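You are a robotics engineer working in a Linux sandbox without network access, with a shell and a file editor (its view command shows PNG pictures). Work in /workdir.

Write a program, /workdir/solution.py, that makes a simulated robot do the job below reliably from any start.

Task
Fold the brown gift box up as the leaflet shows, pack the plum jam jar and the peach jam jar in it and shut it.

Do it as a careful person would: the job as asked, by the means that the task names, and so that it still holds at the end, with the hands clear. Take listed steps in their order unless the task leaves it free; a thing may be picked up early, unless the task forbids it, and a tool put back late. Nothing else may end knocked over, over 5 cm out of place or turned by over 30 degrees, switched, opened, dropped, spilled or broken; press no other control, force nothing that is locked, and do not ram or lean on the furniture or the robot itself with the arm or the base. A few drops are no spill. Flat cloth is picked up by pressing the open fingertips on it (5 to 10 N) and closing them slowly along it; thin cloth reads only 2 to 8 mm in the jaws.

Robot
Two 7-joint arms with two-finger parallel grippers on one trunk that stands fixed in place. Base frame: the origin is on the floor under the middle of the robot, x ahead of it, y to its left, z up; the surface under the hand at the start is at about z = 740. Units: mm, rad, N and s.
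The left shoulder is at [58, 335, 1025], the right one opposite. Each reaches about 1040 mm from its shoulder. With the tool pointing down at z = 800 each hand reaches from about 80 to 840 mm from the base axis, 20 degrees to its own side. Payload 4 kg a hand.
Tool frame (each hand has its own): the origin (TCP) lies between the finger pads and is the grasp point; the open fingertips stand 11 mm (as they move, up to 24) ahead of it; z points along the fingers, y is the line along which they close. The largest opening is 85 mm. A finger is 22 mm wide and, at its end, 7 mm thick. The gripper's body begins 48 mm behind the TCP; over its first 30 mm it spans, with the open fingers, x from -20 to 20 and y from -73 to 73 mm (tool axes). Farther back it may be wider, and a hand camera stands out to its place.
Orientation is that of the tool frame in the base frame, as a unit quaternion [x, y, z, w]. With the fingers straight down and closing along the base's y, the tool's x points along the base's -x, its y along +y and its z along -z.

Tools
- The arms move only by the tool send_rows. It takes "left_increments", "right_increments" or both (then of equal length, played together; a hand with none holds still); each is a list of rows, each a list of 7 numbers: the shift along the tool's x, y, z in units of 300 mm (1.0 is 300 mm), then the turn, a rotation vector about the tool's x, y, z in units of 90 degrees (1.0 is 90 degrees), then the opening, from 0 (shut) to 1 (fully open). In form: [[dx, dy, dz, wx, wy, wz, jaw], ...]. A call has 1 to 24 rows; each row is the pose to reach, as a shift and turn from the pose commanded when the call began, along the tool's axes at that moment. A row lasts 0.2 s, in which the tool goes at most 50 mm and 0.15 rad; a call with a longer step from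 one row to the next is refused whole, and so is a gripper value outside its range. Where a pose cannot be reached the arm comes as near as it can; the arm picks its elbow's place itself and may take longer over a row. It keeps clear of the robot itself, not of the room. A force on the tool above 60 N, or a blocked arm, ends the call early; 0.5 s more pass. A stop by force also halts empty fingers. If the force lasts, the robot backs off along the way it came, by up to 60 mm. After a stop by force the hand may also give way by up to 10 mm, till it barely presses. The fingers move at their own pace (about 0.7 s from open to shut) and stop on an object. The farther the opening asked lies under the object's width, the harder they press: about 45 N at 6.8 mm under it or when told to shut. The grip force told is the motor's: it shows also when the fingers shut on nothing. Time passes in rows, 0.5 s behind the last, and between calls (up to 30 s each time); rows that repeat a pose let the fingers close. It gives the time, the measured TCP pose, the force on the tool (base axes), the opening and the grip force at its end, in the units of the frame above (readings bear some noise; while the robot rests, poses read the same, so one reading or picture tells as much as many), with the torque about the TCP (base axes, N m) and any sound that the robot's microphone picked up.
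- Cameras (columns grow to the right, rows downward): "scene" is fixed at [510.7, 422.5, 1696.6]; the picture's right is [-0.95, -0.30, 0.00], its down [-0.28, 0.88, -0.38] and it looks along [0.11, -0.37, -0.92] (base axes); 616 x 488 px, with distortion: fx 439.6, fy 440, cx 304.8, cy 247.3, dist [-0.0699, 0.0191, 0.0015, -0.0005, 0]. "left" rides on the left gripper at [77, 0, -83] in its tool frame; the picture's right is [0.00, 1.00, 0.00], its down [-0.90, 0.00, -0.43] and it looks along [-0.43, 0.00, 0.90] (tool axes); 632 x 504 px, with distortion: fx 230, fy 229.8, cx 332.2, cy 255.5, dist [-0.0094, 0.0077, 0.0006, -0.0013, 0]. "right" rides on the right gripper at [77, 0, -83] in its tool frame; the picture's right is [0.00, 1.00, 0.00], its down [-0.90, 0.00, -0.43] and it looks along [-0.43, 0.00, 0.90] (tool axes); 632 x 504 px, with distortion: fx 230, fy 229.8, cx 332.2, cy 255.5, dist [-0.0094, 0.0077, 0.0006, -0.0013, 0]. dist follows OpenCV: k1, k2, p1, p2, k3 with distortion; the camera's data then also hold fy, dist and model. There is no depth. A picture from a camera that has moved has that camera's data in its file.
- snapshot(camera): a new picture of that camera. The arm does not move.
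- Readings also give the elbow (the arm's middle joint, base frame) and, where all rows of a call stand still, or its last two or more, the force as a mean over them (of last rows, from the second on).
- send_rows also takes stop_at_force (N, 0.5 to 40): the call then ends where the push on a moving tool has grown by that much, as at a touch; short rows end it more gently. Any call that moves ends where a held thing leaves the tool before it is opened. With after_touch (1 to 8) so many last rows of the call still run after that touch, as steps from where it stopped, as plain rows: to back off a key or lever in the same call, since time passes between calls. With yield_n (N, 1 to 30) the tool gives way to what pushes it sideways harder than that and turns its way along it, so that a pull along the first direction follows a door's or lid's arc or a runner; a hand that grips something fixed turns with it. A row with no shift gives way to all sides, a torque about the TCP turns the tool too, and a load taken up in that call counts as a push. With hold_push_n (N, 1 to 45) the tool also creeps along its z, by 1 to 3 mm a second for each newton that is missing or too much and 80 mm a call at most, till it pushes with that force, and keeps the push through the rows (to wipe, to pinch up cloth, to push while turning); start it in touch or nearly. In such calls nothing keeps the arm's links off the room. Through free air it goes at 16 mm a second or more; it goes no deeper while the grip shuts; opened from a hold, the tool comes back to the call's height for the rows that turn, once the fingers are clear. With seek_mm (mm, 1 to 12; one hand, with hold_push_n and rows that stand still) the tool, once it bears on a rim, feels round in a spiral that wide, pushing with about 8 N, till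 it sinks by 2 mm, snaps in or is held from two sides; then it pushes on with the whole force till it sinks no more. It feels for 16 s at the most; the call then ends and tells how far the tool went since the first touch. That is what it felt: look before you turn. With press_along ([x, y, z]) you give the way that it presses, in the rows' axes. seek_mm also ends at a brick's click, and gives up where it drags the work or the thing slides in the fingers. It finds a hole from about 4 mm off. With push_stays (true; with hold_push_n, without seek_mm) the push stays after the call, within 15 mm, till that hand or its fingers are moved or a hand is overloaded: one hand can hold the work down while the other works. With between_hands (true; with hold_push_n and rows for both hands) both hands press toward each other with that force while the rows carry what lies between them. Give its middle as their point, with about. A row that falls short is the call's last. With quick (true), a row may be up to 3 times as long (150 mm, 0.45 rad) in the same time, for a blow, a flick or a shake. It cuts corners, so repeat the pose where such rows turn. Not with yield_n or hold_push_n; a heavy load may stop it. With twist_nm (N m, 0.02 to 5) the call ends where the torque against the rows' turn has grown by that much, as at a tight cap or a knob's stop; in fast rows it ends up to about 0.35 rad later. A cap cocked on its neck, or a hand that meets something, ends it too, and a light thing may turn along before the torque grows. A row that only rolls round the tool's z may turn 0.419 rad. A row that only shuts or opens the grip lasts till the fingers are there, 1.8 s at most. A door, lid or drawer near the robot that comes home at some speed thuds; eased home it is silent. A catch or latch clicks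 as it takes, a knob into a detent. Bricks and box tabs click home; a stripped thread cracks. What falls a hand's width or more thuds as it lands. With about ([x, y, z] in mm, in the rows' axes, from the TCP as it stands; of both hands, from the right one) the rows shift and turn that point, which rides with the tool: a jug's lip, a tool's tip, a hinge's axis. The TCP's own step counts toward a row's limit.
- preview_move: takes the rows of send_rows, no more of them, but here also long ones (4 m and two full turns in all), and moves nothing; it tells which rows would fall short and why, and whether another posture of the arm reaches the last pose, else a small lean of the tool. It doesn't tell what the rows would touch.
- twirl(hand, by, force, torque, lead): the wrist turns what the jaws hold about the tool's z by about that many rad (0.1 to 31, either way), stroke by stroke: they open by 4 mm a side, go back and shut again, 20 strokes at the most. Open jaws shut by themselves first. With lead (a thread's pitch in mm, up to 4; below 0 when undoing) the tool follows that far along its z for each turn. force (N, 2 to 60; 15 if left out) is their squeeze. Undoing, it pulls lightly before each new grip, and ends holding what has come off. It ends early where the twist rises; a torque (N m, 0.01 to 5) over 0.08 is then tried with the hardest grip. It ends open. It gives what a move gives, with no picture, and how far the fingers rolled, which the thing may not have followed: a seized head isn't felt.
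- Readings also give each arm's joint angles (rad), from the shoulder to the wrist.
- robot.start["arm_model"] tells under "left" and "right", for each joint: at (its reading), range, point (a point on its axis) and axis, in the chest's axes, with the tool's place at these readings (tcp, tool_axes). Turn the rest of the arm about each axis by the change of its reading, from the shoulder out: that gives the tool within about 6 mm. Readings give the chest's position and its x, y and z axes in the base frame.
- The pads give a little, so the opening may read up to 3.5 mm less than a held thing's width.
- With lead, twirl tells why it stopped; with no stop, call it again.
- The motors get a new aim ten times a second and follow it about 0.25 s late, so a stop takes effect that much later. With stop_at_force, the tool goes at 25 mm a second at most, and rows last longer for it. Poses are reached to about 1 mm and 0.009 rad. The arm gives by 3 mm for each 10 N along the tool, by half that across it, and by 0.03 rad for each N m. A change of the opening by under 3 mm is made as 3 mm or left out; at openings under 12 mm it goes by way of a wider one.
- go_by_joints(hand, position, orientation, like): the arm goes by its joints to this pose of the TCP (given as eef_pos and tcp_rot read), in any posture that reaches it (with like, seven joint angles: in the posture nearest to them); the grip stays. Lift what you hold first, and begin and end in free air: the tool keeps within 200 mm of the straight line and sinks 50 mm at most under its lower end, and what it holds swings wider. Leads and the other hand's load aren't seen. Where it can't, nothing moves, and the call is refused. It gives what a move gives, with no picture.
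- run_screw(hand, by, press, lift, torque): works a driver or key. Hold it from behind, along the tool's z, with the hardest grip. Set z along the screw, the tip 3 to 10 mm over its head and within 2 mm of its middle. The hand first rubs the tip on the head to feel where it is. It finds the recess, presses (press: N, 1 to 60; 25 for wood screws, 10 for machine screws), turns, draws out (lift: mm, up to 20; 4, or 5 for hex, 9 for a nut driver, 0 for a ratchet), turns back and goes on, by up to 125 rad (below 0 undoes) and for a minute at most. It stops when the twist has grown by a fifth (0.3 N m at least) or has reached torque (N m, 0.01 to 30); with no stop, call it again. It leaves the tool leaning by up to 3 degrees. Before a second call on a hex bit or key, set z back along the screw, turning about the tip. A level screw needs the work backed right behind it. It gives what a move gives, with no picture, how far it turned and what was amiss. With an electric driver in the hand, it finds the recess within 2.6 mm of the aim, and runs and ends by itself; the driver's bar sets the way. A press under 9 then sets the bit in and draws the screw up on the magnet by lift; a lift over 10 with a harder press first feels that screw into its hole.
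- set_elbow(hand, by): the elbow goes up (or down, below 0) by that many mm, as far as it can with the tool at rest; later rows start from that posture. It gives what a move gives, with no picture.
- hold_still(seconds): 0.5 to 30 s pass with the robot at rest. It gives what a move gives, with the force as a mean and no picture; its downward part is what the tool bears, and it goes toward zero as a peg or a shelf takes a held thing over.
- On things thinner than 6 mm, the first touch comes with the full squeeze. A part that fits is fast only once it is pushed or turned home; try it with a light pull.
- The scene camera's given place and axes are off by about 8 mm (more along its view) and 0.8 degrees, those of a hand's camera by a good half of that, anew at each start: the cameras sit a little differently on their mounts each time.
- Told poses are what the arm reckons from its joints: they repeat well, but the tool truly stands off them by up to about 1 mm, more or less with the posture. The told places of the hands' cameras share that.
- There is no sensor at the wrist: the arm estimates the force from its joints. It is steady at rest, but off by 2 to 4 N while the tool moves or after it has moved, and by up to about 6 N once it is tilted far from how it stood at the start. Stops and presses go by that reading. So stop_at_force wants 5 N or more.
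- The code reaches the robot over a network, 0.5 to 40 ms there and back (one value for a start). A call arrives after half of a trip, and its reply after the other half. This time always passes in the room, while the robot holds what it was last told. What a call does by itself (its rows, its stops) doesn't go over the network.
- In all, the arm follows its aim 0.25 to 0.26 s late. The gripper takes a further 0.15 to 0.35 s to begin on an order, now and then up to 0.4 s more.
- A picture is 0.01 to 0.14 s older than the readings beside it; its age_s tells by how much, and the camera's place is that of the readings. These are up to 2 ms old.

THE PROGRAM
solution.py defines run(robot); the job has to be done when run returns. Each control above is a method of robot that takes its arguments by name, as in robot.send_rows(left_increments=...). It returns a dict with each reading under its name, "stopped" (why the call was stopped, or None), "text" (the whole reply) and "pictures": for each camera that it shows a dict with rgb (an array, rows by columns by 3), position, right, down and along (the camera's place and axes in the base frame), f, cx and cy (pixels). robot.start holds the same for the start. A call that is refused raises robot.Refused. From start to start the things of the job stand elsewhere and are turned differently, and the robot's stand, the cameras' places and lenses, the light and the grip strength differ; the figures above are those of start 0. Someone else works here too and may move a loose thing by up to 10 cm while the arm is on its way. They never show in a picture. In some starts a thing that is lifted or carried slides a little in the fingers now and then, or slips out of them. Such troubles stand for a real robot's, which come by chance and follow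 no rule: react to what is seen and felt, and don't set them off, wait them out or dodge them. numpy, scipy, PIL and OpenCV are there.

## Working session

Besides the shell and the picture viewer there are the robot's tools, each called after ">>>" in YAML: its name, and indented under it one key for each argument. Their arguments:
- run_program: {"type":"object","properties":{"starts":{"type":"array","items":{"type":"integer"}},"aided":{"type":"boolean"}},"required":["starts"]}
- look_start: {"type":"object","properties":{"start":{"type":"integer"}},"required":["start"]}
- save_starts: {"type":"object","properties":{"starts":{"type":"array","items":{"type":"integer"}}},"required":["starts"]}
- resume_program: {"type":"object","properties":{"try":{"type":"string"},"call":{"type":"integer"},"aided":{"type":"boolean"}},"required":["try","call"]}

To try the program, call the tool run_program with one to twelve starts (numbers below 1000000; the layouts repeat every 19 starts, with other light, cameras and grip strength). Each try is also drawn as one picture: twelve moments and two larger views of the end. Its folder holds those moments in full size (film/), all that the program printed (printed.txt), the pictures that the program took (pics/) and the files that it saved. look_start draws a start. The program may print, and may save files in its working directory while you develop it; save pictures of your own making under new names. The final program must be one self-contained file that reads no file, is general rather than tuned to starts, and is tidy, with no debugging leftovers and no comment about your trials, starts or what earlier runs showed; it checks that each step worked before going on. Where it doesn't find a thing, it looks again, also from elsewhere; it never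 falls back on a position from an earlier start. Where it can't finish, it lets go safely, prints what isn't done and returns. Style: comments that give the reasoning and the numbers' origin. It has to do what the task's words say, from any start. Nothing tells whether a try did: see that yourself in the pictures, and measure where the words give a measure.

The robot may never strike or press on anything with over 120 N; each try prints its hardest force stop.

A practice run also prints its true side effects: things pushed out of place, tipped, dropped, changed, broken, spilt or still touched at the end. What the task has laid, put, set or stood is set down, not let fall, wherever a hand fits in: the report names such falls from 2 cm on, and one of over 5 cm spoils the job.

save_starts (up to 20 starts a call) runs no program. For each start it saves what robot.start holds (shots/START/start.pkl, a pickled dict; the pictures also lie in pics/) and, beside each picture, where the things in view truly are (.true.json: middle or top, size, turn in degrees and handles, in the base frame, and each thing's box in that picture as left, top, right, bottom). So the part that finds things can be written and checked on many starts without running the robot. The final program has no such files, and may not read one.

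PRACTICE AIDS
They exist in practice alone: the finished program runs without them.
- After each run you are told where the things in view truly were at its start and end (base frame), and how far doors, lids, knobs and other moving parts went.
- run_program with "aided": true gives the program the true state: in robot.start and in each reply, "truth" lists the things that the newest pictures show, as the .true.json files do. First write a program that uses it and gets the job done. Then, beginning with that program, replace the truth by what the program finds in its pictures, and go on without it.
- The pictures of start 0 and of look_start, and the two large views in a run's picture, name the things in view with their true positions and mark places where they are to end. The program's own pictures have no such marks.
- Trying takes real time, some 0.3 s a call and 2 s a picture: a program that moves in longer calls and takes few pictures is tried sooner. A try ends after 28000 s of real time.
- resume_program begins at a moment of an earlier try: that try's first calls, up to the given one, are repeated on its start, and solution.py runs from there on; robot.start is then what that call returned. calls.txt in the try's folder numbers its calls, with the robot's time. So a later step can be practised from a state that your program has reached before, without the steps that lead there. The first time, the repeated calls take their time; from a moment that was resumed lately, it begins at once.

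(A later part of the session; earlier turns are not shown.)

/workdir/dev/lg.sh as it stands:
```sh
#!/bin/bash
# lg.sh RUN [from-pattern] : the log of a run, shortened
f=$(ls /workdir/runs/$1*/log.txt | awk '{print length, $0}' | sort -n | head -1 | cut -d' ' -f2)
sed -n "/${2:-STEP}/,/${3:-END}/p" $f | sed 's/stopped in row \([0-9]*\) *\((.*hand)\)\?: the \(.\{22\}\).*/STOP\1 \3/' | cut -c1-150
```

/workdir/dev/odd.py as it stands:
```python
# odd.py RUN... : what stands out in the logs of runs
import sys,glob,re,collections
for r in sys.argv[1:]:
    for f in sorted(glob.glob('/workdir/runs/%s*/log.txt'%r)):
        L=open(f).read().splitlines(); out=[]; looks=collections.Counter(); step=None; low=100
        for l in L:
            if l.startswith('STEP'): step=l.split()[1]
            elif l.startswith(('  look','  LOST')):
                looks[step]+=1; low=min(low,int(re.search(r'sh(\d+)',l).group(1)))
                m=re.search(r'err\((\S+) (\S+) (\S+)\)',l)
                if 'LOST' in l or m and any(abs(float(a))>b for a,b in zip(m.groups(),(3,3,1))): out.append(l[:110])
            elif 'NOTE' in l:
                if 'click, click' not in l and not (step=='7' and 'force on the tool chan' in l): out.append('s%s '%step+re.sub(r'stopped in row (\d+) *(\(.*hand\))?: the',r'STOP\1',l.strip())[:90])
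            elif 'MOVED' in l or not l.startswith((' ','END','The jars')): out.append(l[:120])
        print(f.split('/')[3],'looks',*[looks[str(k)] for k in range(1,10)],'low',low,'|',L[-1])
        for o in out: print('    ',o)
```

View /workdir/runs/053_start45/film.png

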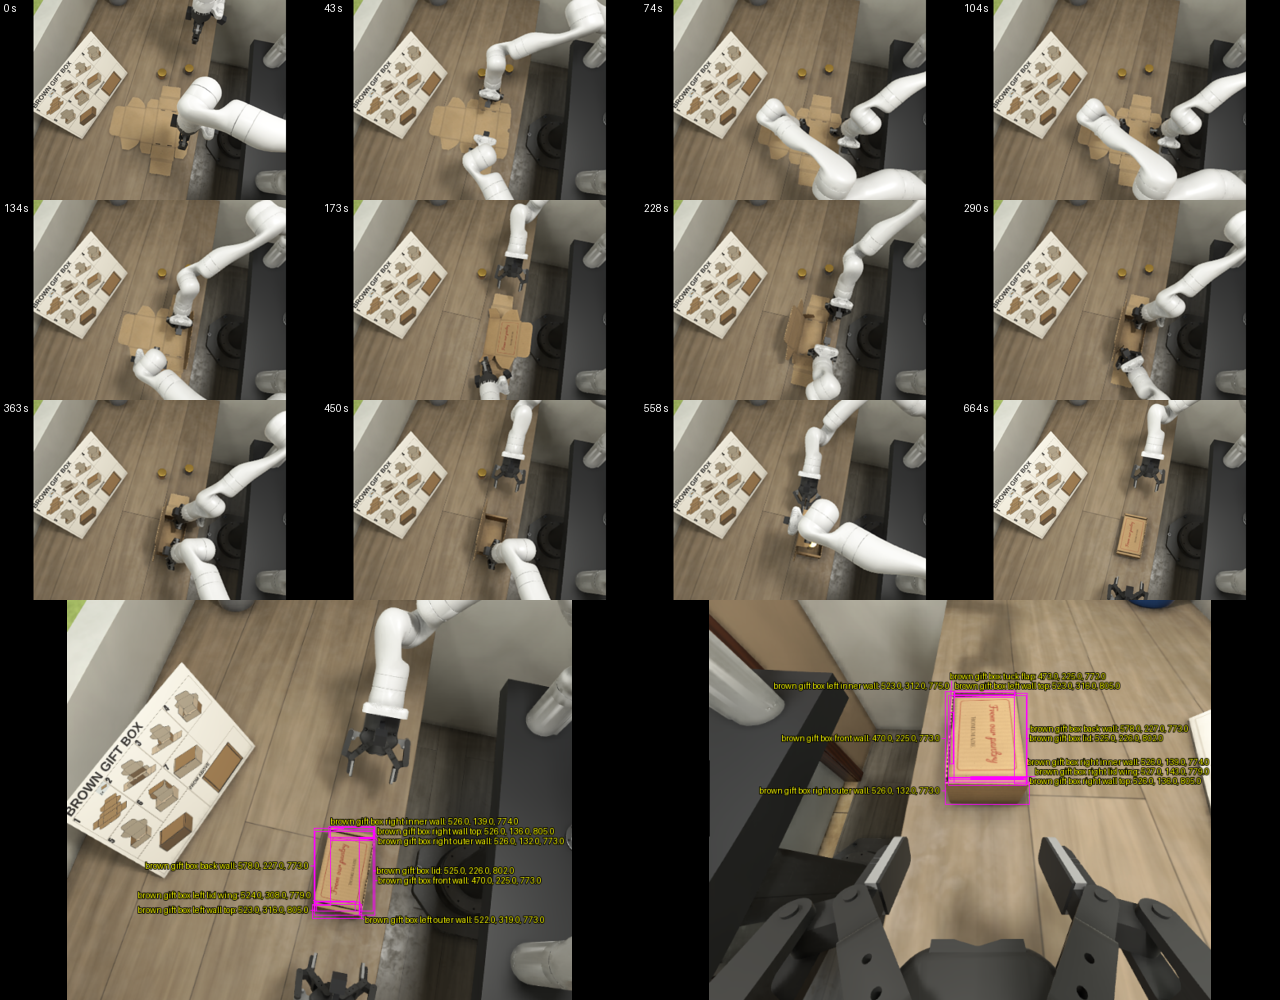

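>>> run_program:
  starts: [48,51,52,53,54,55,56,61]
  aided: true

```text
start 48: the program ran to its end; ended at 641 s after 253 calls; force stops 0; side effects: none; picture: runs/054_start48/film.png
truly, at the start (base frame, mm): brown gift box middle [415.0, 189.0, 741.0], turned -98.0 degrees; plum jam jar middle [357.0, -161.0, 763.0], turned -84.0 degrees; brown gift box inside top [419.0, 188.0, 743.0], turned -98.0 degrees; peach jam jar middle [476.0, -112.0, 763.0], turned -92.0 degrees; brown gift box right inner wall middle [387.0, -4.0, 741.0], turned to 0.0 degrees (shut 90.0, open 0.0); brown gift box right lid wing middle [567.0, 60.0, 741.0], turned to 0.0 degrees (shut 90.0, open 0.0); brown gift box left back ear middle [515.0, 289.0, 741.0], turned to 0.0 degrees (shut 90.0, open 0.0); brown gift box right back ear middle [482.0, 64.0, 741.0], turned to 0.0 degrees (shut 90.0, open 0.0); brown gift box left outer wall middle [433.0, 312.0, 741.0], turned to -0.0 degrees (shut 90.0, open 0.0); brown gift box left wall top middle [438.0, 347.0, 741.0], turned to 0.0 degrees (shut 90.0, open 0.0); brown gift box right wall top middle [392.0, 30.0, 741.0], turned to 0.0 degrees (shut 90.0, open 0.0); brown gift box back wall middle [500.0, 176.0, 741.0], turned to -0.0 degrees (shut 90.0, open 0.0); brown gift box left inner wall middle [443.0, 381.0, 741.0], turned to 0.0 degrees (shut 90.0, open 0.0); brown gift box left lid wing middle [598.0, 268.0, 741.0], turned to 0.0 degrees (shut 90.0, open 0.0); brown gift box left front ear middle [348.0, 313.0, 741.0], turned to -0.0 degrees (shut 90.0, open 0.0); brown gift box right outer wall middle [397.0, 65.0, 741.0], turned to -0.0 degrees (shut 90.0, open 0.0)
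truly, at the end (base frame, mm): brown gift box left wall top middle [495.0, 318.0, 805.0], turned to 80.8 degrees (shut 90.0, open 0.0); brown gift box right wall top middle [495.0, 138.0, 805.0], turned to 81.4 degrees (shut 90.0, open 0.0); brown gift box left outer wall middle [495.0, 322.0, 773.0], turned to 89.6 degrees (shut 90.0, open 0.0); brown gift box right outer wall middle [495.0, 135.0, 773.0], turned to 89.6 degrees (shut 90.0, open 0.0); brown gift box left lid wing middle [496.0, 311.0, 779.0], turned to 89.1 degrees (shut 90.0, open 0.0); brown gift box right lid wing middle [496.0, 146.0, 779.0], turned to 89.1 degrees (shut 90.0, open 0.0); brown gift box left inner wall middle [495.0, 315.0, 775.0], turned to 98.5 degrees (shut 90.0, open 0.0); brown gift box right inner wall middle [495.0, 142.0, 775.0], turned to 97.8 degrees (shut 90.0, open 0.0); brown gift box lid middle [495.0, 228.0, 802.0], turned to 91.2 degrees (shut 90.0, open 0.0); brown gift box front wall middle [440.0, 228.0, 773.0], turned to 89.2 degrees (shut 90.0, open 0.0); brown gift box tuck flap middle [443.0, 228.0, 772.0], turned to 88.4 degrees (shut 90.0, open 0.0); brown gift box back wall middle [548.0, 228.0, 773.0], turned to 91.2 degrees (shut 90.0, open 0.0); gift box leaflet middle [828.0, 114.0, 873.0], turned -86.0 degrees
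truly, parts that move: brown gift box right inner wall turns from 90 (shut) to 0 (open) degrees: 0 at the start, -0.3 to 110.2 on the way, 97.8 at the end; brown gift box right lid wing turns from 90 (shut) to 0 (open) degrees: 0 at the start, -0.1 to 149.8 on the way, 89.1 at the end; brown gift box left back ear turns from 90 (shut) to 0 (open) degrees: 0 at the start, -36.4 to 149 on the way, 89.5 at the end; brown gift box right back ear turns from 90 (shut) to 0 (open) degrees: 0 at the start, -12.9 to 149.6 on the way, 89.5 at the end; brown gift box left outer wall turns from 90 (shut) to 0 (open) degrees: -0 at the start, -0 to 90.4 on the way, 89.6 at the end; brown gift box left wall top turns from 90 (shut) to 0 (open) degrees: 0 at the start, 0 to 99.1 on the way, 80.8 at the end; brown gift box right wall top turns from 90 (shut) to 0 (open) degrees: 0 at the start, 0 to 99.3 on the way, 81.4 at the end; brown gift box back wall turns from 90 (shut) to 0 (open) degrees: -0 at the start, -0 to 148.2 on the way, 91.2 at the end
The jars are packed and the box is shut.
END 641.4 clicks 4 [253]

start 51: the program ran to its end; ended at 1119 s after 449 calls; force stops 0; side effects: none; picture: runs/054_start51/film.png
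truly, at the start (base frame, mm): brown gift box middle [517.0, 136.0, 741.0], turned -99.0 degrees; plum jam jar middle [453.0, -160.0, 763.0], turned -112.0 degrees; brown gift box inside top [521.0, 135.0, 743.0], turned -99.0 degrees; peach jam jar middle [600.0, -118.0, 763.0], turned -58.0 degrees; brown gift box left front ear middle [452.0, 261.0, 741.0], turned to -0.0 degrees (shut 90.0, open 0.0); brown gift box left outer wall middle [537.0, 259.0, 741.0], turned to -0.0 degrees (shut 90.0, open 0.0); brown gift box left wall top middle [543.0, 293.0, 741.0], turned to 0.0 degrees (shut 90.0, open 0.0); brown gift box front wall middle [433.0, 149.0, 741.0], turned to 0.0 degrees (shut 90.0, open 0.0); brown gift box left inner wall middle [548.0, 327.0, 741.0], turned to 0.0 degrees (shut 90.0, open 0.0); brown gift box left back ear middle [618.0, 234.0, 741.0], turned to 0.0 degrees (shut 90.0, open 0.0); brown gift box back wall middle [601.0, 122.0, 741.0], turned to -0.0 degrees (shut 90.0, open 0.0); brown gift box right inner wall middle [485.0, -56.0, 741.0], turned to 0.0 degrees (shut 90.0, open 0.0); brown gift box right wall top middle [491.0, -22.0, 741.0], turned to 0.0 degrees (shut 90.0, open 0.0); brown gift box right front ear middle [415.0, 37.0, 741.0], turned to -0.0 degrees (shut 90.0, open 0.0); brown gift box left lid wing middle [701.0, 212.0, 741.0], turned to 0.0 degrees (shut 90.0, open 0.0); brown gift box right outer wall middle [496.0, 12.0, 741.0], turned to -0.0 degrees (shut 90.0, open 0.0)
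truly, at the end (base frame, mm): brown gift box middle [488.0, 227.0, 741.0], turned -92.0 degrees; plum jam jar middle [453.0, -160.0, 763.0], turned -112.0 degrees; brown gift box inside top [492.0, 227.0, 743.0], turned -92.0 degrees; peach jam jar middle [600.0, -118.0, 763.0], turned -58.0 degrees; brown gift box left lid wing middle [548.0, 330.0, 857.0], turned to 0.0 degrees (shut 90.0, open 0.0); brown gift box right lid wing middle [540.0, 120.0, 857.0], turned to 0.0 degrees (shut 90.0, open 0.0); brown gift box left wall top middle [491.0, 318.0, 805.0], turned to 83.7 degrees (shut 90.0, open 0.0); brown gift box right wall top middle [482.0, 73.0, 748.0], turned to 109.5 degrees (shut 90.0, open 0.0); brown gift box left outer wall middle [491.0, 321.0, 773.0], turned to 89.6 degrees (shut 90.0, open 0.0); brown gift box left front ear middle [461.0, 319.0, 771.0], turned to 89.5 degrees (shut 90.0, open 0.0); brown gift box left inner wall middle [491.0, 314.0, 774.0], turned to 95.6 degrees (shut 90.0, open 0.0); brown gift box right front ear middle [455.0, 141.0, 771.0], turned to 95.3 degrees (shut 90.0, open 0.0); brown gift box right inner wall middle [483.0, 105.0, 748.0], turned to 72.9 degrees (shut 90.0, open 0.0); brown gift box right outer wall middle [483.0, 103.0, 743.0], turned to 2.8 degrees (shut 90.0, open 0.0); brown gift box left back ear middle [522.0, 316.0, 772.0], turned to 89.5 degrees (shut 90.0, open 0.0); brown gift box right back ear middle [515.0, 139.0, 772.0], turned to 95.3 degrees (shut 90.0, open 0.0)
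truly, parts that move: brown gift box left front ear turns from 90 (shut) to 0 (open) degrees: -0 at the start, -0.6 to 149.6 on the way, 89.5 at the end; brown gift box left outer wall turns from 90 (shut) to 0 (open) degrees: -0 at the start, -0 to 90.4 on the way, 89.6 at the end; brown gift box left wall top turns from 90 (shut) to 0 (open) degrees: 0 at the start, 0 to 99.1 on the way, 83.7 at the end; brown gift box front wall turns from 90 (shut) to 0 (open) degrees: 0 at the start, 0 to 134.6 on the way, 91.1 at the end; brown gift box left inner wall turns from 90 (shut) to 0 (open) degrees: 0 at the start, 0 to 109.9 on the way, 95.6 at the end; brown gift box left back ear turns from 90 (shut) to 0 (open) degrees: 0 at the start, -37 to 148.6 on the way, 89.5 at the end; brown gift box back wall turns from 90 (shut) to 0 (open) degrees: -0 at the start, -0 to 149.2 on the way, 89 at the end; brown gift box right inner wall turns from 90 (shut) to 0 (open) degrees: 0 at the start, -0.1 to 87.9 on the way, 72.9 at the end
lock the right wall: could not roll the right side wall
lock the right wall: could not roll the right side wall
lock the right wall: could not roll the right side wall
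lock the right wall: could not roll the right side wall
lock the right wall: could not roll the right side wall
Not done: lock the right wall, pack the jars, fold the lid's flaps, shut the lid
END 1118.6 clicks 2 [449]

start 52: the program ran to its end; ended at 1881 s after 801 calls; force stops 0; side effects: none; picture: runs/054_start52/film.png
truly, at the start (base frame, mm): brown gift box middle [496.0, 129.0, 741.0], turned -114.0 degrees; plum jam jar middle [518.0, -163.0, 763.0], turned -79.0 degrees; brown gift box inside top [500.0, 127.0, 743.0], turned -114.0 degrees; peach jam jar middle [597.0, -106.0, 763.0], turned -112.0 degrees; brown gift box front wall middle [419.0, 164.0, 741.0], turned to 0.0 degrees (shut 90.0, open 0.0); brown gift box left front ear middle [466.0, 267.0, 741.0], turned to -0.0 degrees (shut 90.0, open 0.0); brown gift box right inner wall middle [417.0, -48.0, 741.0], turned to 0.0 degrees (shut 90.0, open 0.0); brown gift box right front ear middle [373.0, 59.0, 741.0], turned to -0.0 degrees (shut 90.0, open 0.0); brown gift box right back ear middle [527.0, -9.0, 741.0], turned to 0.0 degrees (shut 90.0, open 0.0); brown gift box left outer wall middle [548.0, 243.0, 741.0], turned to -0.0 degrees (shut 90.0, open 0.0); brown gift box right lid wing middle [608.0, -37.0, 741.0], turned to 0.0 degrees (shut 90.0, open 0.0); brown gift box right wall top middle [431.0, -17.0, 741.0], turned to 0.0 degrees (shut 90.0, open 0.0); brown gift box left wall top middle [562.0, 275.0, 741.0], turned to 0.0 degrees (shut 90.0, open 0.0); brown gift box right outer wall middle [445.0, 15.0, 741.0], turned to -0.0 degrees (shut 90.0, open 0.0); brown gift box back wall middle [575.0, 94.0, 741.0], turned to -0.0 degrees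 (shut 90.0, open 0.0); brown gift box left inner wall middle [576.0, 306.0, 741.0], turned to 0.0 degrees (shut 90.0, open 0.0)
truly, at the end (base frame, mm): brown gift box middle [494.0, 226.0, 741.0], turned -90.0 degrees; plum jam jar middle [406.0, -194.0, 763.0], turned -103.0 degrees; brown gift box inside top [498.0, 226.0, 743.0], turned -90.0 degrees; peach jam jar middle [498.0, 261.0, 766.0], turned -112.0 degrees; brown gift box right lid wing middle [549.0, 121.0, 857.0], turned to 0.0 degrees (shut 90.0, open 0.0); brown gift box left lid wing middle [549.0, 331.0, 857.0], turned to 0.0 degrees (shut 90.0, open 0.0); brown gift box right wall top middle [494.0, 135.0, 805.0], turned to 80.9 degrees (shut 90.0, open 0.0); brown gift box left wall top middle [494.0, 316.0, 805.0], turned to 81.8 degrees (shut 90.0, open 0.0); brown gift box right outer wall middle [494.0, 132.0, 773.0], turned to 89.6 degrees (shut 90.0, open 0.0); brown gift box right front ear middle [464.0, 136.0, 772.0], turned to 89.5 degrees (shut 90.0, open 0.0); brown gift box right inner wall middle [494.0, 139.0, 775.0], turned to 98.3 degrees (shut 90.0, open 0.0); brown gift box left outer wall middle [494.0, 319.0, 773.0], turned to 89.6 degrees (shut 90.0, open 0.0); brown gift box left front ear middle [464.0, 316.0, 772.0], turned to 89.5 degrees (shut 90.0, open 0.0); brown gift box left inner wall middle [494.0, 312.0, 775.0], turned to 97.5 degrees (shut 90.0, open 0.0); brown gift box right back ear middle [525.0, 136.0, 772.0], turned to 89.5 degrees (shut 90.0, open 0.0); brown gift box left back ear middle [524.0, 316.0, 772.0], turned to 89.5 degrees (shut 90.0, open 0.0)
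truly, parts that move: brown gift box front wall turns from 90 (shut) to 0 (open) degrees: 0 at the start, 0 to 134.7 on the way, 89.4 at the end; brown gift box left front ear turns from 90 (shut) to 0 (open) degrees: -0 at the start, -0.7 to 150.1 on the way, 89.5 at the end; brown gift box right inner wall turns from 90 (shut) to 0 (open) degrees: 0 at the start, 0 to 110.2 on the way, 98.3 at the end; brown gift box right front ear turns from 90 (shut) to 0 (open) degrees: -0 at the start, -0.7 to 150.2 on the way, 89.5 at the end; brown gift box right back ear turns from 90 (shut) to 0 (open) degrees: 0 at the start, -18.7 to 145.5 on the way, 89.5 at the end; brown gift box left outer wall turns from 90 (shut) to 0 (open) degrees: -0 at the start, -0 to 90.4 on the way, 89.6 at the end; brown gift box right lid wing turns from 90 (shut) to 0 (open) degrees: 0 at the start, 0 to 0 on the way, 0 at the end; brown gift box right wall top turns from 90 (shut) to 0 (open) degrees: 0 at the start, 0 to 99 on the way, 80.9 at the end
as asked; the commanded pose no
pack the jars: the jar did not come down (stopped in row 10 (right hand): the force on the tool changed by as much as was asked; the commanded pose no
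pack the jars: could not pack the jars
pack the jars: the jar did not come down (stopped in row 9 (right hand): the force on the tool changed by as much as was asked; the commanded pose now
pack the jars: the jar did not come down (stopped in row 9 (right hand): the force on the tool changed by as much as was asked; the commanded pose now
pack the jars: the jar did not come down (stopped in row 10 (right hand): the force on the tool changed by as much as was asked; the commanded pose no
pack the jars: the jar did not come down (stopped in row 10 (right hand): the force on the tool changed by as much as was asked; the commanded pose no
pack the jars: the jar did not come down (stopped in row 10 (right hand): the force on the tool changed by as much as was asked; the commanded pose no
pack the jars: the jar did not come down (stopped in row 9 (right hand): the force on the tool changed by as much as was asked; the commanded pose now
pack the jars: the jar did not come down (stopped in row 10 (right hand): the force on the tool changed by as much as was asked; the commanded pose no
pack the jars: could not pack the jars
pack the jars: the jar did not come down (stopped in row 9 (right hand): the force on the tool changed by as much as was asked; the commanded pose now
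pack the jars: the jar did not come down (stopped in row 10 (right hand): the force on the tool changed by as much as was asked; the commanded pose no
pack the jars: the jar did not come down (stopped in row 9 (right hand): the force on the tool changed by as much as was asked; the commanded pose now
pack the jars: the jar did not come down (stopped in row 10 (right hand): the force on the tool changed by as much as was asked; the commanded pose no
pack the jars: the jar did not come down (stopped in row 10 (right hand): the force on the tool changed by as much as was asked; the commanded pose no
pack the jars: the jar did not come down (stopped in row 9 (right hand): the force on the tool changed by as much as was asked; the commanded pose now
pack the jars: the jar did not come down (stopped in row 9 (right hand): the force on the tool changed by as much as was asked; the commanded pose now
pack the jars: could not pack the jars
Not done: pack the jars, fold the lid's flaps, shut the lid
END 1880.2 clicks 4 [801]

start 53: the program ran to its end; ended at 1063 s after 414 calls; force stops 0; side effects: none; picture: runs/054_start53/film.png
truly, at the start (base frame, mm): brown gift box middle [559.0, 3.0, 741.0], turned -59.0 degrees; plum jam jar middle [538.0, -201.0, 763.0], turned -101.0 degrees; brown gift box inside top [562.0, 5.0, 743.0], turned -59.0 degrees; peach jam jar middle [646.0, -244.0, 763.0], turned -77.0 degrees; brown gift box left front ear middle [428.0, 58.0, 741.0], turned to -0.0 degrees (shut 90.0, open 0.0); brown gift box left outer wall middle [495.0, 111.0, 741.0], turned to -0.0 degrees (shut 90.0, open 0.0); brown gift box left wall top middle [477.0, 141.0, 741.0], turned to 0.0 degrees (shut 90.0, open 0.0); brown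 gift box left inner wall middle [459.0, 170.0, 741.0], turned to 0.0 degrees (shut 90.0, open 0.0); brown gift box front wall middle [486.0, -40.0, 741.0], turned to 0.0 degrees (shut 90.0, open 0.0); brown gift box left back ear middle [573.0, 144.0, 741.0], turned to 0.0 degrees (shut 90.0, open 0.0); brown gift box back wall middle [633.0, 47.0, 741.0], turned to -0.0 degrees (shut 90.0, open 0.0); brown gift box right front ear middle [545.0, -137.0, 741.0], turned to -0.0 degrees (shut 90.0, open 0.0); brown gift box left lid wing middle [651.0, 181.0, 741.0], turned to 0.0 degrees (shut 90.0, open 0.0); brown gift box right inner wall middle [659.0, -163.0, 741.0], turned to 0.0 degrees (shut 90.0, open 0.0); brown gift box right wall top middle [641.0, -134.0, 741.0], turned to 0.0 degrees (shut 90.0, open 0.0); brown gift box right outer wall middle [623.0, -104.0, 741.0], turned to -0.0 degrees (shut 90.0, open 0.0)
truly, at the end (base frame, mm): brown gift box middle [529.0, 225.0, 741.0], turned -87.0 degrees; plum jam jar middle [538.0, -201.0, 763.0], turned -101.0 degrees; brown gift box inside top [533.0, 225.0, 743.0], turned -87.0 degrees; peach jam jar middle [646.0, -244.0, 763.0], turned -77.0 degrees; brown gift box right lid wing middle [590.0, 122.0, 857.0], turned to 0.0 degrees (shut 90.0, open 0.0); brown gift box left lid wing middle [581.0, 332.0, 857.0], turned to 0.0 degrees (shut 90.0, open 0.0); brown gift box left wall top middle [525.0, 315.0, 805.0], turned to 83.6 degrees (shut 90.0, open 0.0); brown gift box right wall top middle [535.0, 70.0, 747.0], turned to 110.5 degrees (shut 90.0, open 0.0); brown gift box left outer wall middle [524.0, 318.0, 773.0], turned to 89.6 degrees (shut 90.0, open 0.0); brown gift box right front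 ear middle [503.0, 136.0, 771.0], turned to 95.5 degrees (shut 90.0, open 0.0); brown gift box right inner wall middle [534.0, 102.0, 748.0], turned to 71.8 degrees (shut 90.0, open 0.0); brown gift box left front ear middle [495.0, 313.0, 771.0], turned to 89.5 degrees (shut 90.0, open 0.0); brown gift box right outer wall middle [534.0, 100.0, 743.0], turned to 2.3 degrees (shut 90.0, open 0.0); brown gift box left inner wall middle [525.0, 311.0, 774.0], turned to 95.7 degrees (shut 90.0, open 0.0); brown gift box right back ear middle [563.0, 139.0, 772.0], turned to 95.5 degrees (shut 90.0, open 0.0); brown gift box left back ear middle [555.0, 316.0, 772.0], turned to 89.5 degrees (shut 90.0, open 0.0)
truly, parts that move: brown gift box left front ear turns from 90 (shut) to 0 (open) degrees: -0 at the start, -2.8 to 150.8 on the way, 89.5 at the end; brown gift box left outer wall turns from 90 (shut) to 0 (open) degrees: -0 at the start, -0 to 90.4 on the way, 89.6 at the end; brown gift box left wall top turns from 90 (shut) to 0 (open) degrees: 0 at the start, -0.2 to 98.8 on the way, 83.6 at the end; brown gift box left inner wall turns from 90 (shut) to 0 (open) degrees: 0 at the start, 0 to 110 on the way, 95.7 at the end; brown gift box front wall turns from 90 (shut) to 0 (open) degrees: 0 at the start, 0 to 135.9 on the way, 91 at the end; brown gift box left back ear turns from 90 (shut) to 0 (open) degrees: 0 at the start, -36.3 to 146 on the way, 89.5 at the end; brown gift box back wall turns from 90 (shut) to 0 (open) degrees: -0 at the start, -0 to 147.9 on the way, 88.7 at the end; brown gift box right front ear turns from 90 (shut) to 0 (open) degrees: -0 at the start, -2.8 to 141 on the way, 95.5 at the end
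lock the right wall: could not roll the right side wall
roll the right side wall: stopped in row 3 (right hand): the arm was blocked; the commanded pose is now the measured one
lock the right wall: could not roll the right side wall
roll the right side wall: stopped in row 3 (right hand): the arm was blocked; the commanded pose is now the measured one
lock the right wall: could not roll the right side wall
lock the right wall: could not roll the right side wall
lock the right wall: could not roll the right side wall
Not done: lock the right wall, pack the jars, fold the lid's flaps, shut the lid
END 1063.1 clicks 2 [414]

start 54: the program ran to its end; ended at 1096 s after 416 calls; force stops 0; side effects: none; picture: runs/054_start54/film.png
truly, at the start (base frame, mm): brown gift box middle [502.0, 161.0, 741.0], turned -128.0 degrees; plum jam jar middle [475.0, -194.0, 763.0], turned -75.0 degrees; brown gift box inside top [505.0, 158.0, 743.0], turned -128.0 degrees; peach jam jar middle [595.0, -191.0, 763.0], turned -113.0 degrees; brown gift box front wall middle [434.0, 213.0, 741.0], turned to 0.0 degrees (shut 90.0, open 0.0); brown gift box left outer wall middle [578.0, 260.0, 741.0], turned to -0.0 degrees (shut 90.0, open 0.0); brown gift box left front ear middle [504.0, 302.0, 741.0], turned to -0.0 degrees (shut 90.0, open 0.0); brown gift box back wall middle [570.0, 109.0, 741.0], turned to -0.0 degrees (shut 90.0, open 0.0); brown gift box left wall top middle [599.0, 287.0, 741.0], turned to 0.0 degrees (shut 90.0, open 0.0); brown gift box left back ear middle [638.0, 200.0, 741.0], turned to 0.0 degrees (shut 90.0, open 0.0); brown gift box left inner wall middle [620.0, 315.0, 741.0], turned to 0.0 degrees (shut 90.0,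 open 0.0); brown gift box right front ear middle [366.0, 122.0, 741.0], turned to -0.0 degrees (shut 90.0, open 0.0); brown gift box right outer wall middle [425.0, 61.0, 741.0], turned to -0.0 degrees (shut 90.0, open 0.0); brown gift box right back ear middle [499.0, 19.0, 741.0], turned to 0.0 degrees (shut 90.0, open 0.0); brown gift box right wall top middle [404.0, 34.0, 741.0], turned to 0.0 degrees (shut 90.0, open 0.0); brown gift box lid middle [636.0, 57.0, 741.0], turned to -0.0 degrees (shut 90.0, open 0.0)
truly, at the end (base frame, mm): brown gift box middle [484.0, 222.0, 741.0], turned -90.0 degrees; plum jam jar middle [475.0, -194.0, 763.0], turned -75.0 degrees; brown gift box inside top [488.0, 222.0, 743.0], turned -90.0 degrees; peach jam jar middle [595.0, -191.0, 763.0], turned -113.0 degrees; brown gift box right lid wing middle [539.0, 116.0, 857.0], turned to 0.0 degrees (shut 90.0, open 0.0); brown gift box left lid wing middle [541.0, 326.0, 857.0], turned to 0.0 degrees (shut 90.0, open 0.0); brown gift box right inner wall middle [484.0, 82.0, 777.0], turned to 30.4 degrees (shut 90.0, open 0.0); brown gift box left wall top middle [485.0, 312.0, 805.0], turned to 84.8 degrees (shut 90.0, open 0.0); brown gift box right wall top middle [483.0, 65.0, 747.0], turned to 89.8 degrees (shut 90.0, open 0.0); brown gift box left outer wall middle [485.0, 315.0, 773.0], turned to 89.6 degrees (shut 90.0, open 0.0); brown gift box right front ear middle [454.0, 132.0, 771.0], turned to 89.1 degrees (shut 90.0, open 0.0); brown gift box left front ear middle [456.0, 312.0, 771.0], turned to 89.5 degrees (shut 90.0, open 0.0); brown gift box left inner wall middle [485.0, 308.0, 774.0], turned to 94.5 degrees (shut 90.0, open 0.0); brown gift box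 right outer wall middle [484.0, 97.0, 742.0], turned to 1.8 degrees (shut 90.0, open 0.0); brown gift box right back ear middle [514.0, 131.0, 772.0], turned to 88.4 degrees (shut 90.0, open 0.0); brown gift box left back ear middle [516.0, 312.0, 772.0], turned to 89.5 degrees (shut 90.0, open 0.0)
truly, parts that move: brown gift box front wall turns from 90 (shut) to 0 (open) degrees: 0 at the start, 0 to 136.6 on the way, 91.1 at the end; brown gift box left outer wall turns from 90 (shut) to 0 (open) degrees: -0 at the start, -0 to 90.4 on the way, 89.6 at the end; brown gift box left front ear turns from 90 (shut) to 0 (open) degrees: -0 at the start, -3.9 to 150.7 on the way, 89.5 at the end; brown gift box back wall turns from 90 (shut) to 0 (open) degrees: -0 at the start, -0 to 150.4 on the way, 89.2 at the end; brown gift box left wall top turns from 90 (shut) to 0 (open) degrees: 0 at the start, 0 to 99.3 on the way, 84.8 at the end; brown gift box left back ear turns from 90 (shut) to 0 (open) degrees: 0 at the start, -37.9 to 150.8 on the way, 89.5 at the end; brown gift box left inner wall turns from 90 (shut) to 0 (open) degrees: 0 at the start, 0 to 109.1 on the way, 94.5 at the end; brown gift box right front ear turns from 90 (shut) to 0 (open) degrees: -0 at the start, -3.9 to 149.9 on the way, 89.1 at the end
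roll the right side wall: stopped in row 3 (right hand): the arm was blocked; the commanded pose is now the measured one
lock the right wall: could not roll the right side wall
lock the right wall: could not roll the right side wall
lock the right wall: could not roll the right side wall
lock the right wall: could not roll the right side wall
lock the right wall: could not roll the right side wall
Not done: lock the right wall, pack the jars, fold the lid's flaps, shut the lid
END 1095.9 clicks 2 [416]

start 55: the program ran to its end; ended at 1080 s after 413 calls; force stops 0; side effects: none; picture: runs/054_start55/film.png
truly, at the start (base frame, mm): brown gift box middle [518.0, 139.0, 741.0], turned -60.0 degrees; plum jam jar middle [510.0, -91.0, 763.0], turned -80.0 degrees; brown gift box inside top [522.0, 141.0, 743.0], turned -60.0 degrees; peach jam jar middle [569.0, -162.0, 763.0], turned -95.0 degrees; brown gift box left outer wall middle [456.0, 247.0, 741.0], turned to -0.0 degrees (shut 90.0, open 0.0); brown gift box left wall top middle [439.0, 277.0, 741.0], turned to 0.0 degrees (shut 90.0, open 0.0); brown gift box left back ear middle [535.0, 280.0, 741.0], turned to 0.0 degrees (shut 90.0, open 0.0); brown gift box left inner wall middle [422.0, 307.0, 741.0], turned to 0.0 degrees (shut 90.0, open 0.0); brown gift box right front ear middle [502.0, -2.0, 741.0], turned to -0.0 degrees (shut 90.0, open 0.0); brown gift box left front ear middle [389.0, 196.0, 741.0], turned to -0.0 degrees (shut 90.0, open 0.0); brown gift box right inner wall middle [615.0, -29.0, 741.0], turned to 0.0 degrees (shut 90.0, open 0.0); brown gift box right wall top middle [598.0, 1.0, 741.0], turned to 0.0 degrees (shut 90.0, open 0.0);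 brown gift box back wall middle [593.0, 182.0, 741.0], turned to -0.0 degrees (shut 90.0, open 0.0); brown gift box left lid wing middle [613.0, 315.0, 741.0], turned to 0.0 degrees (shut 90.0, open 0.0); brown gift box right outer wall middle [581.0, 31.0, 741.0], turned to -0.0 degrees (shut 90.0, open 0.0); brown gift box front wall middle [445.0, 96.0, 741.0], turned to 0.0 degrees (shut 90.0, open 0.0)
truly, at the end (base frame, mm): brown gift box middle [493.0, 217.0, 741.0], turned -89.0 degrees; plum jam jar middle [510.0, -91.0, 763.0], turned -80.0 degrees; brown gift box inside top [497.0, 217.0, 743.0], turned -89.0 degrees; peach jam jar middle [569.0, -162.0, 763.0], turned -95.0 degrees; brown gift box right lid wing middle [550.0, 113.0, 857.0], turned to 0.0 degrees (shut 90.0, open 0.0); brown gift box left lid wing middle [547.0, 323.0, 857.0], turned to 0.0 degrees (shut 90.0, open 0.0); brown gift box right inner wall middle [495.0, 78.0, 776.0], turned to 32.1 degrees (shut 90.0, open 0.0); brown gift box left wall top middle [492.0, 308.0, 805.0], turned to 84.4 degrees (shut 90.0, open 0.0); brown gift box right wall top middle [495.0, 61.0, 747.0], turned to 89.0 degrees (shut 90.0, open 0.0); brown gift box left outer wall middle [492.0, 311.0, 773.0], turned to 89.6 degrees (shut 90.0, open 0.0); brown gift box right front ear middle [465.0, 127.0, 771.0], turned to 88.8 degrees (shut 90.0, open 0.0); brown gift box left front ear middle [462.0, 307.0, 771.0], turned to 89.5 degrees (shut 90.0, open 0.0); brown gift box left inner wall middle [492.0, 304.0, 774.0], turned to 94.9 degrees (shut 90.0, open 0.0); brown gift box right outer wall middle [495.0, 92.0, 742.0], turned to 1.4 degrees (shut 90.0, open 0.0); brown gift box right back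 ear middle [525.0, 127.0, 772.0], turned to 88.2 degrees (shut 90.0, open 0.0); brown gift box left back ear middle [522.0, 308.0, 772.0], turned to 89.5 degrees (shut 90.0, open 0.0)
truly, parts that move: brown gift box left outer wall turns from 90 (shut) to 0 (open) degrees: -0 at the start, -0 to 90.4 on the way, 89.6 at the end; brown gift box left wall top turns from 90 (shut) to 0 (open) degrees: 0 at the start, 0 to 99.3 on the way, 84.4 at the end; brown gift box left back ear turns from 90 (shut) to 0 (open) degrees: 0 at the start, -37.6 to 147.6 on the way, 89.5 at the end; brown gift box left inner wall turns from 90 (shut) to 0 (open) degrees: 0 at the start, 0 to 109.1 on the way, 94.9 at the end; brown gift box right front ear turns from 90 (shut) to 0 (open) degrees: -0 at the start, -1.1 to 149.6 on the way, 88.8 at the end; brown gift box left front ear turns from 90 (shut) to 0 (open) degrees: -0 at the start, -1.1 to 153.4 on the way, 89.5 at the end; brown gift box right inner wall turns from 90 (shut) to 0 (open) degrees: 0 at the start, -0.1 to 62.5 on the way, 32.1 at the end; brown gift box right wall top turns from 90 (shut) to 0 (open) degrees: 0 at the start, 0 to 156.8 on the way, 89 at the end
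roll the right side wall: stopped in row 3 (right hand): the arm was blocked; the commanded pose is now the measured one
lock the right wall: could not roll the right side wall
lock the right wall: could not roll the right side wall
lock the right wall: could not roll the right side wall
lock the right wall: could not roll the right side wall
lock the right wall: could not roll the right side wall
Not done: lock the right wall, pack the jars, fold the lid's flaps, shut the lid
END 1080.2 clicks 2 [413]

start 56: the program ran to its end; ended at 635 s after 255 calls; force stops 0; side effects: none; picture: runs/054_start56/film.png
truly, at the start (base frame, mm): brown gift box middle [558.0, 70.0, 742.0], turned -88.0 degrees; plum jam jar middle [505.0, -254.0, 763.0], turned -83.0 degrees; brown gift box inside top [562.0, 70.0, 743.0], turned -88.0 degrees; peach jam jar middle [590.0, -243.0, 763.0], turned -87.0 degrees; brown gift box front wall middle [473.0, 67.0, 742.0], turned to -0.0 degrees (shut 90.0, open 0.0); brown gift box left front ear middle [469.0, 180.0, 742.0], turned to -0.0 degrees (shut 90.0, open 0.0); brown gift box left outer wall middle [553.0, 195.0, 742.0], turned to -0.0 degrees (shut 90.0, open 0.0); brown gift box right front ear middle [479.0, -47.0, 742.0], turned to -0.0 degrees (shut 90.0, open 0.0); brown gift box left wall top middle [551.0, 230.0, 742.0], turned to -0.0 degrees (shut 90.0, open 0.0); brown gift box right inner wall middle [566.0, -124.0, 742.0], turned to 0.0 degrees (shut 90.0, open 0.0); brown gift box left inner wall middle [550.0, 264.0, 742.0], turned to 0.0 degrees (shut 90.0, open 0.0); brown gift box right outer wall middle [563.0, -55.0, 742.0], turned to -0.0 degrees (shut 90.0, open 0.0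); brown gift box back wall middle [644.0, 74.0, 742.0], turned to -0.0 degrees (shut 90.0, open 0.0); brown gift box right wall top middle [565.0, -90.0, 742.0], turned to 0.0 degrees (shut 90.0, open 0.0); brown gift box left back ear middle [637.0, 187.0, 742.0], turned to 0.0 degrees (shut 90.0, open 0.0); brown gift box right back ear middle [647.0, -40.0, 742.0], turned to -0.0 degrees (shut 90.0, open 0.0)
truly, at the end (base frame, mm): brown gift box right wall top middle [494.0, 136.0, 805.0], turned to 81.3 degrees (shut 90.0, open 0.0); brown gift box left wall top middle [495.0, 317.0, 805.0], turned to 83.0 degrees (shut 90.0, open 0.0); brown gift box right outer wall middle [494.0, 133.0, 773.0], turned to 89.6 degrees (shut 90.0, open 0.0); brown gift box left outer wall middle [495.0, 320.0, 773.0], turned to 89.6 degrees (shut 90.0, open 0.0); brown gift box right lid wing middle [495.0, 144.0, 779.0], turned to 89.1 degrees (shut 90.0, open 0.0); brown gift box right inner wall middle [494.0, 140.0, 775.0], turned to 97.9 degrees (shut 90.0, open 0.0); brown gift box left lid wing middle [496.0, 309.0, 779.0], turned to 89.1 degrees (shut 90.0, open 0.0); brown gift box left inner wall middle [495.0, 313.0, 774.0], turned to 96.3 degrees (shut 90.0, open 0.0); brown gift box lid middle [495.0, 227.0, 802.0], turned to 91.2 degrees (shut 90.0, open 0.0); brown gift box front wall middle [440.0, 227.0, 773.0], turned to 89.2 degrees (shut 90.0, open 0.0); brown gift box tuck flap middle [443.0, 227.0, 772.0], turned to 88.4 degrees (shut 90.0, open 0.0); brown gift box back wall middle [548.0, 226.0, 773.0], turned to 91.2 degrees (shut 90.0, open 0.0)
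truly, parts that move: brown gift box front wall turns from 90 (shut) to 0 (open) degrees: -0 at the start, -0 to 136.7 on the way, 89.2 at the end; brown gift box left front ear turns from 90 (shut) to 0 (open) degrees: -0 at the start, -4.1 to 145.3 on the way, 89.5 at the end; brown gift box left outer wall turns from 90 (shut) to 0 (open) degrees: -0 at the start, -0 to 90.4 on the way, 89.6 at the end; brown gift box right front ear turns from 90 (shut) to 0 (open) degrees: -0 at the start, -4.1 to 143.2 on the way, 89.5 at the end; brown gift box left wall top turns from 90 (shut) to 0 (open) degrees: -0 at the start, -0 to 99.2 on the way, 83 at the end; brown gift box right inner wall turns from 90 (shut) to 0 (open) degrees: 0 at the start, -0.1 to 109.5 on the way, 97.9 at the end; brown gift box left inner wall turns from 90 (shut) to 0 (open) degrees: 0 at the start, 0 to 110.2 on the way, 96.3 at the end; brown gift box right outer wall turns from 90 (shut) to 0 (open) degrees: -0 at the start, -0 to 90.4 on the way, 89.6 at the end
The jars are packed and the box is shut.
END 635.0 clicks 4 [255]

start 61: the program ran to its end; ended at 706 s after 281 calls; force stops 0; side effects: none; picture: runs/054_start61/film.png
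truly, at the start (base frame, mm): brown gift box middle [482.0, 148.0, 741.0], turned -10.0 degrees; plum jam jar middle [473.0, -42.0, 763.0], turned -63.0 degrees; brown gift box inside top [483.0, 152.0, 743.0], turned -10.0 degrees; peach jam jar middle [550.0, -80.0, 763.0], turned -90.0 degrees; brown gift box tuck flap middle [528.0, 394.0, 741.0], turned to -0.0 degrees (shut 90.0, open 0.0); brown gift box lid middle [513.0, 315.0, 741.0], turned to -0.0 degrees (shut 90.0, open 0.0); brown gift box left lid wing middle [410.0, 334.0, 741.0], turned to 0.0 degrees (shut 90.0, open 0.0); brown gift box right lid wing middle [617.0, 296.0, 741.0], turned to 0.0 degrees (shut 90.0, open 0.0); brown gift box back wall middle [498.0, 232.0, 741.0], turned to -0.0 degrees (shut 90.0, open 0.0); brown gift box right front ear middle [579.0, 45.0, 741.0], turned to -0.0 degrees (shut 90.0, open 0.0); brown gift box left back ear middle [386.0, 251.0, 741.0], turned to 0.0 degrees (shut 90.0, open 0.0); brown gift box front wall middle [467.0, 64.0, 741.0], turned to 0.0 degrees (shut 90.0, open 0.0); brown gift box right back ear middle [610.0, 210.0, 741.0], turned to 0.0 degrees (shut 90.0, open 0.0); brown gift box left outer wall middle [360.0, 171.0, 741.0], turned to -0.0 degrees (shut 90.0, open 0.0); brown gift box left front ear middle [355.0, 86.0, 741.0], turned to -0.0 degrees (shut 90.0, open 0.0); brown gift box right outer wall middle [605.0, 125.0, 741.0], turned to -0.0 degrees (shut 90.0, open 0.0)
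truly, at the end (base frame, mm): brown gift box left wall top middle [494.0, 314.0, 805.0], turned to 82.7 degrees (shut 90.0, open 0.0); brown gift box right wall top middle [493.0, 134.0, 805.0], turned to 82.7 degrees (shut 90.0, open 0.0); brown gift box left outer wall middle [494.0, 317.0, 773.0], turned to 89.6 degrees (shut 90.0, open 0.0); brown gift box right outer wall middle [493.0, 130.0, 773.0], turned to 89.6 degrees (shut 90.0, open 0.0); brown gift box left lid wing middle [495.0, 306.0, 779.0], turned to 89.1 degrees (shut 90.0, open 0.0); brown gift box left inner wall middle [494.0, 310.0, 774.0], turned to 96.6 degrees (shut 90.0, open 0.0); brown gift box right lid wing middle [495.0, 142.0, 779.0], turned to 89.1 degrees (shut 90.0, open 0.0); brown gift box right inner wall middle [493.0, 138.0, 774.0], turned to 96.6 degrees (shut 90.0, open 0.0); brown gift box lid middle [494.0, 224.0, 802.0], turned to 91.3 degrees (shut 90.0, open 0.0); brown gift box front wall middle [439.0, 224.0, 773.0], turned to 89.2 degrees (shut 90.0, open 0.0); brown gift box tuck flap middle [442.0, 224.0, 772.0], turned to 88.3 degrees (shut 90.0, open 0.0); brown gift box back wall middle [547.0, 224.0, 773.0], turned to 91.2 degrees (shut 90.0, open 0.0); gift box leaflet middle [856.0, 309.0, 873.0], turned -87.0 degrees
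truly, parts that move: brown gift box tuck flap turns from 90 (shut) to 0 (open) degrees: -0 at the start, -0 to 143 on the way, 88.3 at the end; brown gift box lid turns from 90 (shut) to 0 (open) degrees: -0 at the start, -1.3 to 91.3 on the way, 91.3 at the end; brown gift box left lid wing turns from 90 (shut) to 0 (open) degrees: 0 at the start, 0 to 150.5 on the way, 89.1 at the end; brown gift box right lid wing turns from 90 (shut) to 0 (open) degrees: 0 at the start, -0.4 to 148.3 on the way, 89.1 at the end; brown gift box back wall turns from 90 (shut) to 0 (open) degrees: -0 at the start, -0 to 149.7 on the way, 91.2 at the end; brown gift box right front ear turns from 90 (shut) to 0 (open) degrees: -0 at the start, -3.6 to 145.8 on the way, 89.5 at the end; brown gift box left back ear turns from 90 (shut) to 0 (open) degrees: 0 at the start, -37 to 149.3 on the way, 89.5 at the end; brown gift box front wall turns from 90 (shut) to 0 (open) degrees: 0 at the start, 0 to 136.4 on the way, 89.2 at the end
The jars are packed and the box is shut.
END 705.8 clicks 4 [281]
```

```bash
cd /workdir; for s in 51 53 54 55; do echo == $s; bash dev/lg.sh 054_start$s "STEP 5" "could not roll" | head -24; done
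```

```text
== 51
STEP 5 left_wall [105] t=263
  look[112] (493 227 -90) err(0.2 -0.6 -0.1) sh87 BAC=89/89 lBE=89 rBE=76/90
  look[119] (493 227 -90) err(0.3 -0.5 0.1) sh91 FRO=89/89 lFE=89 rBE=78/90
   NOTE[128] heard: click, click
  look[131] (494 227 -90) err(0.6 -0.2 0.1) sh84 lO=89/90 lT=82/82 lI=98 rBE=79/90
STEP 6 right_wall [131] t=336
  look[138] (492 226 -91) err(1.0 -1.9 -0.2) sh94 rFE=85 rBE=75
  look[148] (493 226 -91) err(1.3 -1.9 -0.3) sh89 BAC=89/89 rBE=87
  look[162] (491 229 -91) err(-1.1 -1.7 -0.3) sh88 rFE=85/96 rO=4/1 rT=76/113 rI=91
  look[179] (491 229 -91) err(-1.2 -1.6 -0.3) sh88 rFE=86/96 rO=4/1 rT=78/112 rI=92
  look[196] (491 227 -91) err(-0.4 -1.4 -0.5) sh88 rFE=87/95 rO=5/1 rT=78/111 rI=91
lock the right wall: could not roll the right side wall
== 53
STEP 5 left_wall [105] t=264
  look[112] (524 228 -90) err(1.8 -3.6 0.2) sh85 BAC=87/87 lBE=87 rBE=78/89
  look[119] (524 228 -90) err(2.0 -3.3 0.1) sh90 FRO=88/88 lFE=89 rBE=80/89
   NOTE[125] STOP24 held thing left the to
   NOTE[128] heard: click, click
  look[131] (524 227 -90) err(2.6 -2.9 0.0) sh88 lO=88/90 lT=93/81 lI=98 rFE=83/89 rBE=81/90
STEP 6 right_wall [131] t=338
  look[138] (527 228 -89) err(-0.4 0.2 0.3) sh90 rFE=85 rBE=79
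  look[148] (526 228 -89) err(0.2 -0.6 0.4) sh84 BAC=88/88 rBE=90
  look[162] (526 230 -89) err(-2.6 -0.0 0.3) sh90 rFE=85/96 rO=1/0 rT=99/114 rI=98
  look[176] (525 230 -90) err(-2.4 0.2 0.4) sh90 rFE=86/96 rO=1/0 rT=100/112 rI=97
  look[193] (525 229 -90) err(-2.1 -0.4 0.1) sh90 rFE=88/95 rO=1/0 rT=100/112 rI=99
lock the right wall: could not roll the right side wall
== 54
STEP 5 left_wall [99] t=251
  look[107] (494 226 -90) err(0.6 1.0 0.2) sh86 BAC=90/89 lBE=89 rBE=80/90
  look[114] (494 226 -90) err(0.6 0.6 0.3) sh89 FRO=89/89 lFE=88 rBE=81/90
   NOTE[120] STOP24 held thing left the to
   NOTE[124] heard: click, click
  look[127] (493 226 -89) err(1.1 1.1 0.3) sh83 lO=89/90 lT=92/82 lI=97 rBE=82/90
STEP 6 right_wall [127] t=332
  look[134] (493 226 -90) err(0.1 0.2 -0.3) sh90 rFE=85 rBE=78
  look[141] (493 226 -89) err(0.2 0.4 -0.1) sh87 BAC=89/89 rBE=91
   NOTE[151] STOP3 arm was blocked; the c
roll the right side wall: STOP3 arm was blocked; the c
  look[154] (492 228 -90) err(-0.3 0.3 -0.2) sh88 rO=4/1 rT=77/90 rI=98/30
  look[164] (492 227 -90) err(0.3 0.1 -0.2) sh87 FRO=90/91 rFE=91 rI=98/26
  look[176] (489 227 -90) err(-0.1 -0.0 -0.3) sh87 rO=4/1 rT=96/90 rI=98/30
  look[191] (489 226 -89) err(-0.1 0.0 -0.2) sh90 rO=6/2 rT=98/90 rI=27/30
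lock the right wall: could not roll the right side wall
== 55
STEP 5 left_wall [104] t=263
  look[111] (493 226 -90) err(0.4 -1.0 0.3) sh88 BAC=90/89 lBE=88 rBE=79/90
  look[118] (494 226 -90) err(0.7 -1.2 0.3) sh87 FRO=88/89 lFE=92 rBE=80/90
   NOTE[128] heard: click, click
  look[131] (494 225 -90) err(1.8 -0.9 0.2) sh86 lO=89/90 lT=92/82 lI=97 rBE=82/90
STEP 6 right_wall [131] t=339
  look[138] (494 225 -90) err(0.9 -0.7 -0.1) sh93 rFE=85 rBE=78
  look[148] (493 224 -90) err(0.8 -1.0 -0.1) sh88 BAC=90/89 rBE=89
   NOTE[158] STOP3 arm was blocked; the c
roll the right side wall: STOP3 arm was blocked; the c
  look[161] (493 225 -90) err(0.1 -0.8 -0.2) sh93 rO=4/1 rT=72/89 rI=61/32
  look[168] (493 225 -91) err(0.5 -1.3 -0.4) sh88 FRO=92/91 rFE=90 rI=62/28
  look[180] (492 224 -90) err(0.6 -1.0 -0.2) sh92 rO=5/1 rT=71/89 rI=61/32
  look[192] (492 224 -90) err(-0.0 -0.6 -0.3) sh91 rO=5/1 rT=71/89 rI=62/32
lock the right wall: could not roll the right side wall
```

```bash
cd /workdir && bash dev/lg.sh 054_start52 "STEP 7" "could not pack" | head -32 | cut -c1-120; python3 dev/odd.py 054_start48 054_start56 054_start61
```

```text
STEP 7 pack [158] t=411
  lids[158] / [ 518 -163  763] [ 597 -106  763]
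  lids[163] [ 515 -161] [ 594 -107] / [ 518 -163  763] [ 597 -106  763]
  lids[165] [ 592 -108] [ 516 -162] / [ 518 -163  763] [ 597 -106  763]
  look[170] (495 226 -90) err(-0.5 1.4 -0.3) sh96
   NOTE[172] STOP18 force on the tool chan
  look[176] (492 228 -90) err(-2.3 -2.2 -0.5) sh92
  lids[176] / [ 518 -163  763] [497 260 766]
  lids[178] [ 515 -159] / [ 518 -163  763] [497 260 766]
  lids[180] [ 513 -165] / [ 518 -163  763] [497 260 766]
  look[185] (494 226 -90) err(-0.4 0.3 -0.3) sh96
   NOTE[187] STOP10 force on the tool chan
   NOTE[189] STOP18 force on the tool chan
pack the jars: the jar did not come down (STOP10 force on the tool chan
  look[193] (492 228 -90) err(-2.3 -2.4 -0.5) sh91
  lids[193] / [ 519 -165  763] [497 260 766]
  lids[195] [ 516 -162] / [ 519 -165  763] [497 260 766]
  lids[197] [ 515 -168] / [ 519 -165  763] [497 260 766]
pack the jars: the fingers found no jar
  look[203] (491 228 -90) err(-2.4 -2.7 -0.5) sh90
  lids[203] / [ 442 -133  763] [497 260 766]
  lids[207] [ 441 -130] / [ 442 -133  763] [497 260 766]
  lids[209] [ 438 -135] / [ 442 -133  763] [497 260 766]
  look[214] (494 226 -90) err(-0.5 -0.1 -0.4) sh96
   NOTE[216] STOP9 force on the tool chan
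   NOTE[218] STOP18 force on the tool chan
pack the jars: the jar did not come down (STOP9 force on the tool chan
  look[222] (491 228 -90) err(-2.0 -2.8 -0.6) sh93
  lids[222] / [ 441 -135  763] [497 260 766]
  lids[224] [ 439 -133] / [ 441 -135  763] [497 260 766]
  lids[226] [ 437 -138] / [ 441 -135  763] [497 260 766]
  look[231] (494 226 -90) err(-0.5 -0.5 -0.5) sh96
054_start48 looks 1 1 2 5 3 5 4 7 1 low 87 | END 641.4 clicks 4 [253]
     s5 NOTE[118] STOP24 held thing left the tool; the commanded pose is now the measured one
     s6 NOTE[154] STOP20 held thing left the tool; the commanded pose is now the measured one
054_start56 looks 2 1 2 5 3 4 4 7 1 low 85 | END 635.0 clicks 4 [255]
     s5 NOTE[130] STOP24 held thing left the tool; the commanded pose is now the measured one
     s6 NOTE[160] STOP24 held thing left the tool; the commanded pose is now the measured one
054_start61 looks 5 1 2 5 3 5 4 7 1 low 85 | END 705.8 clicks 4 [281]
```

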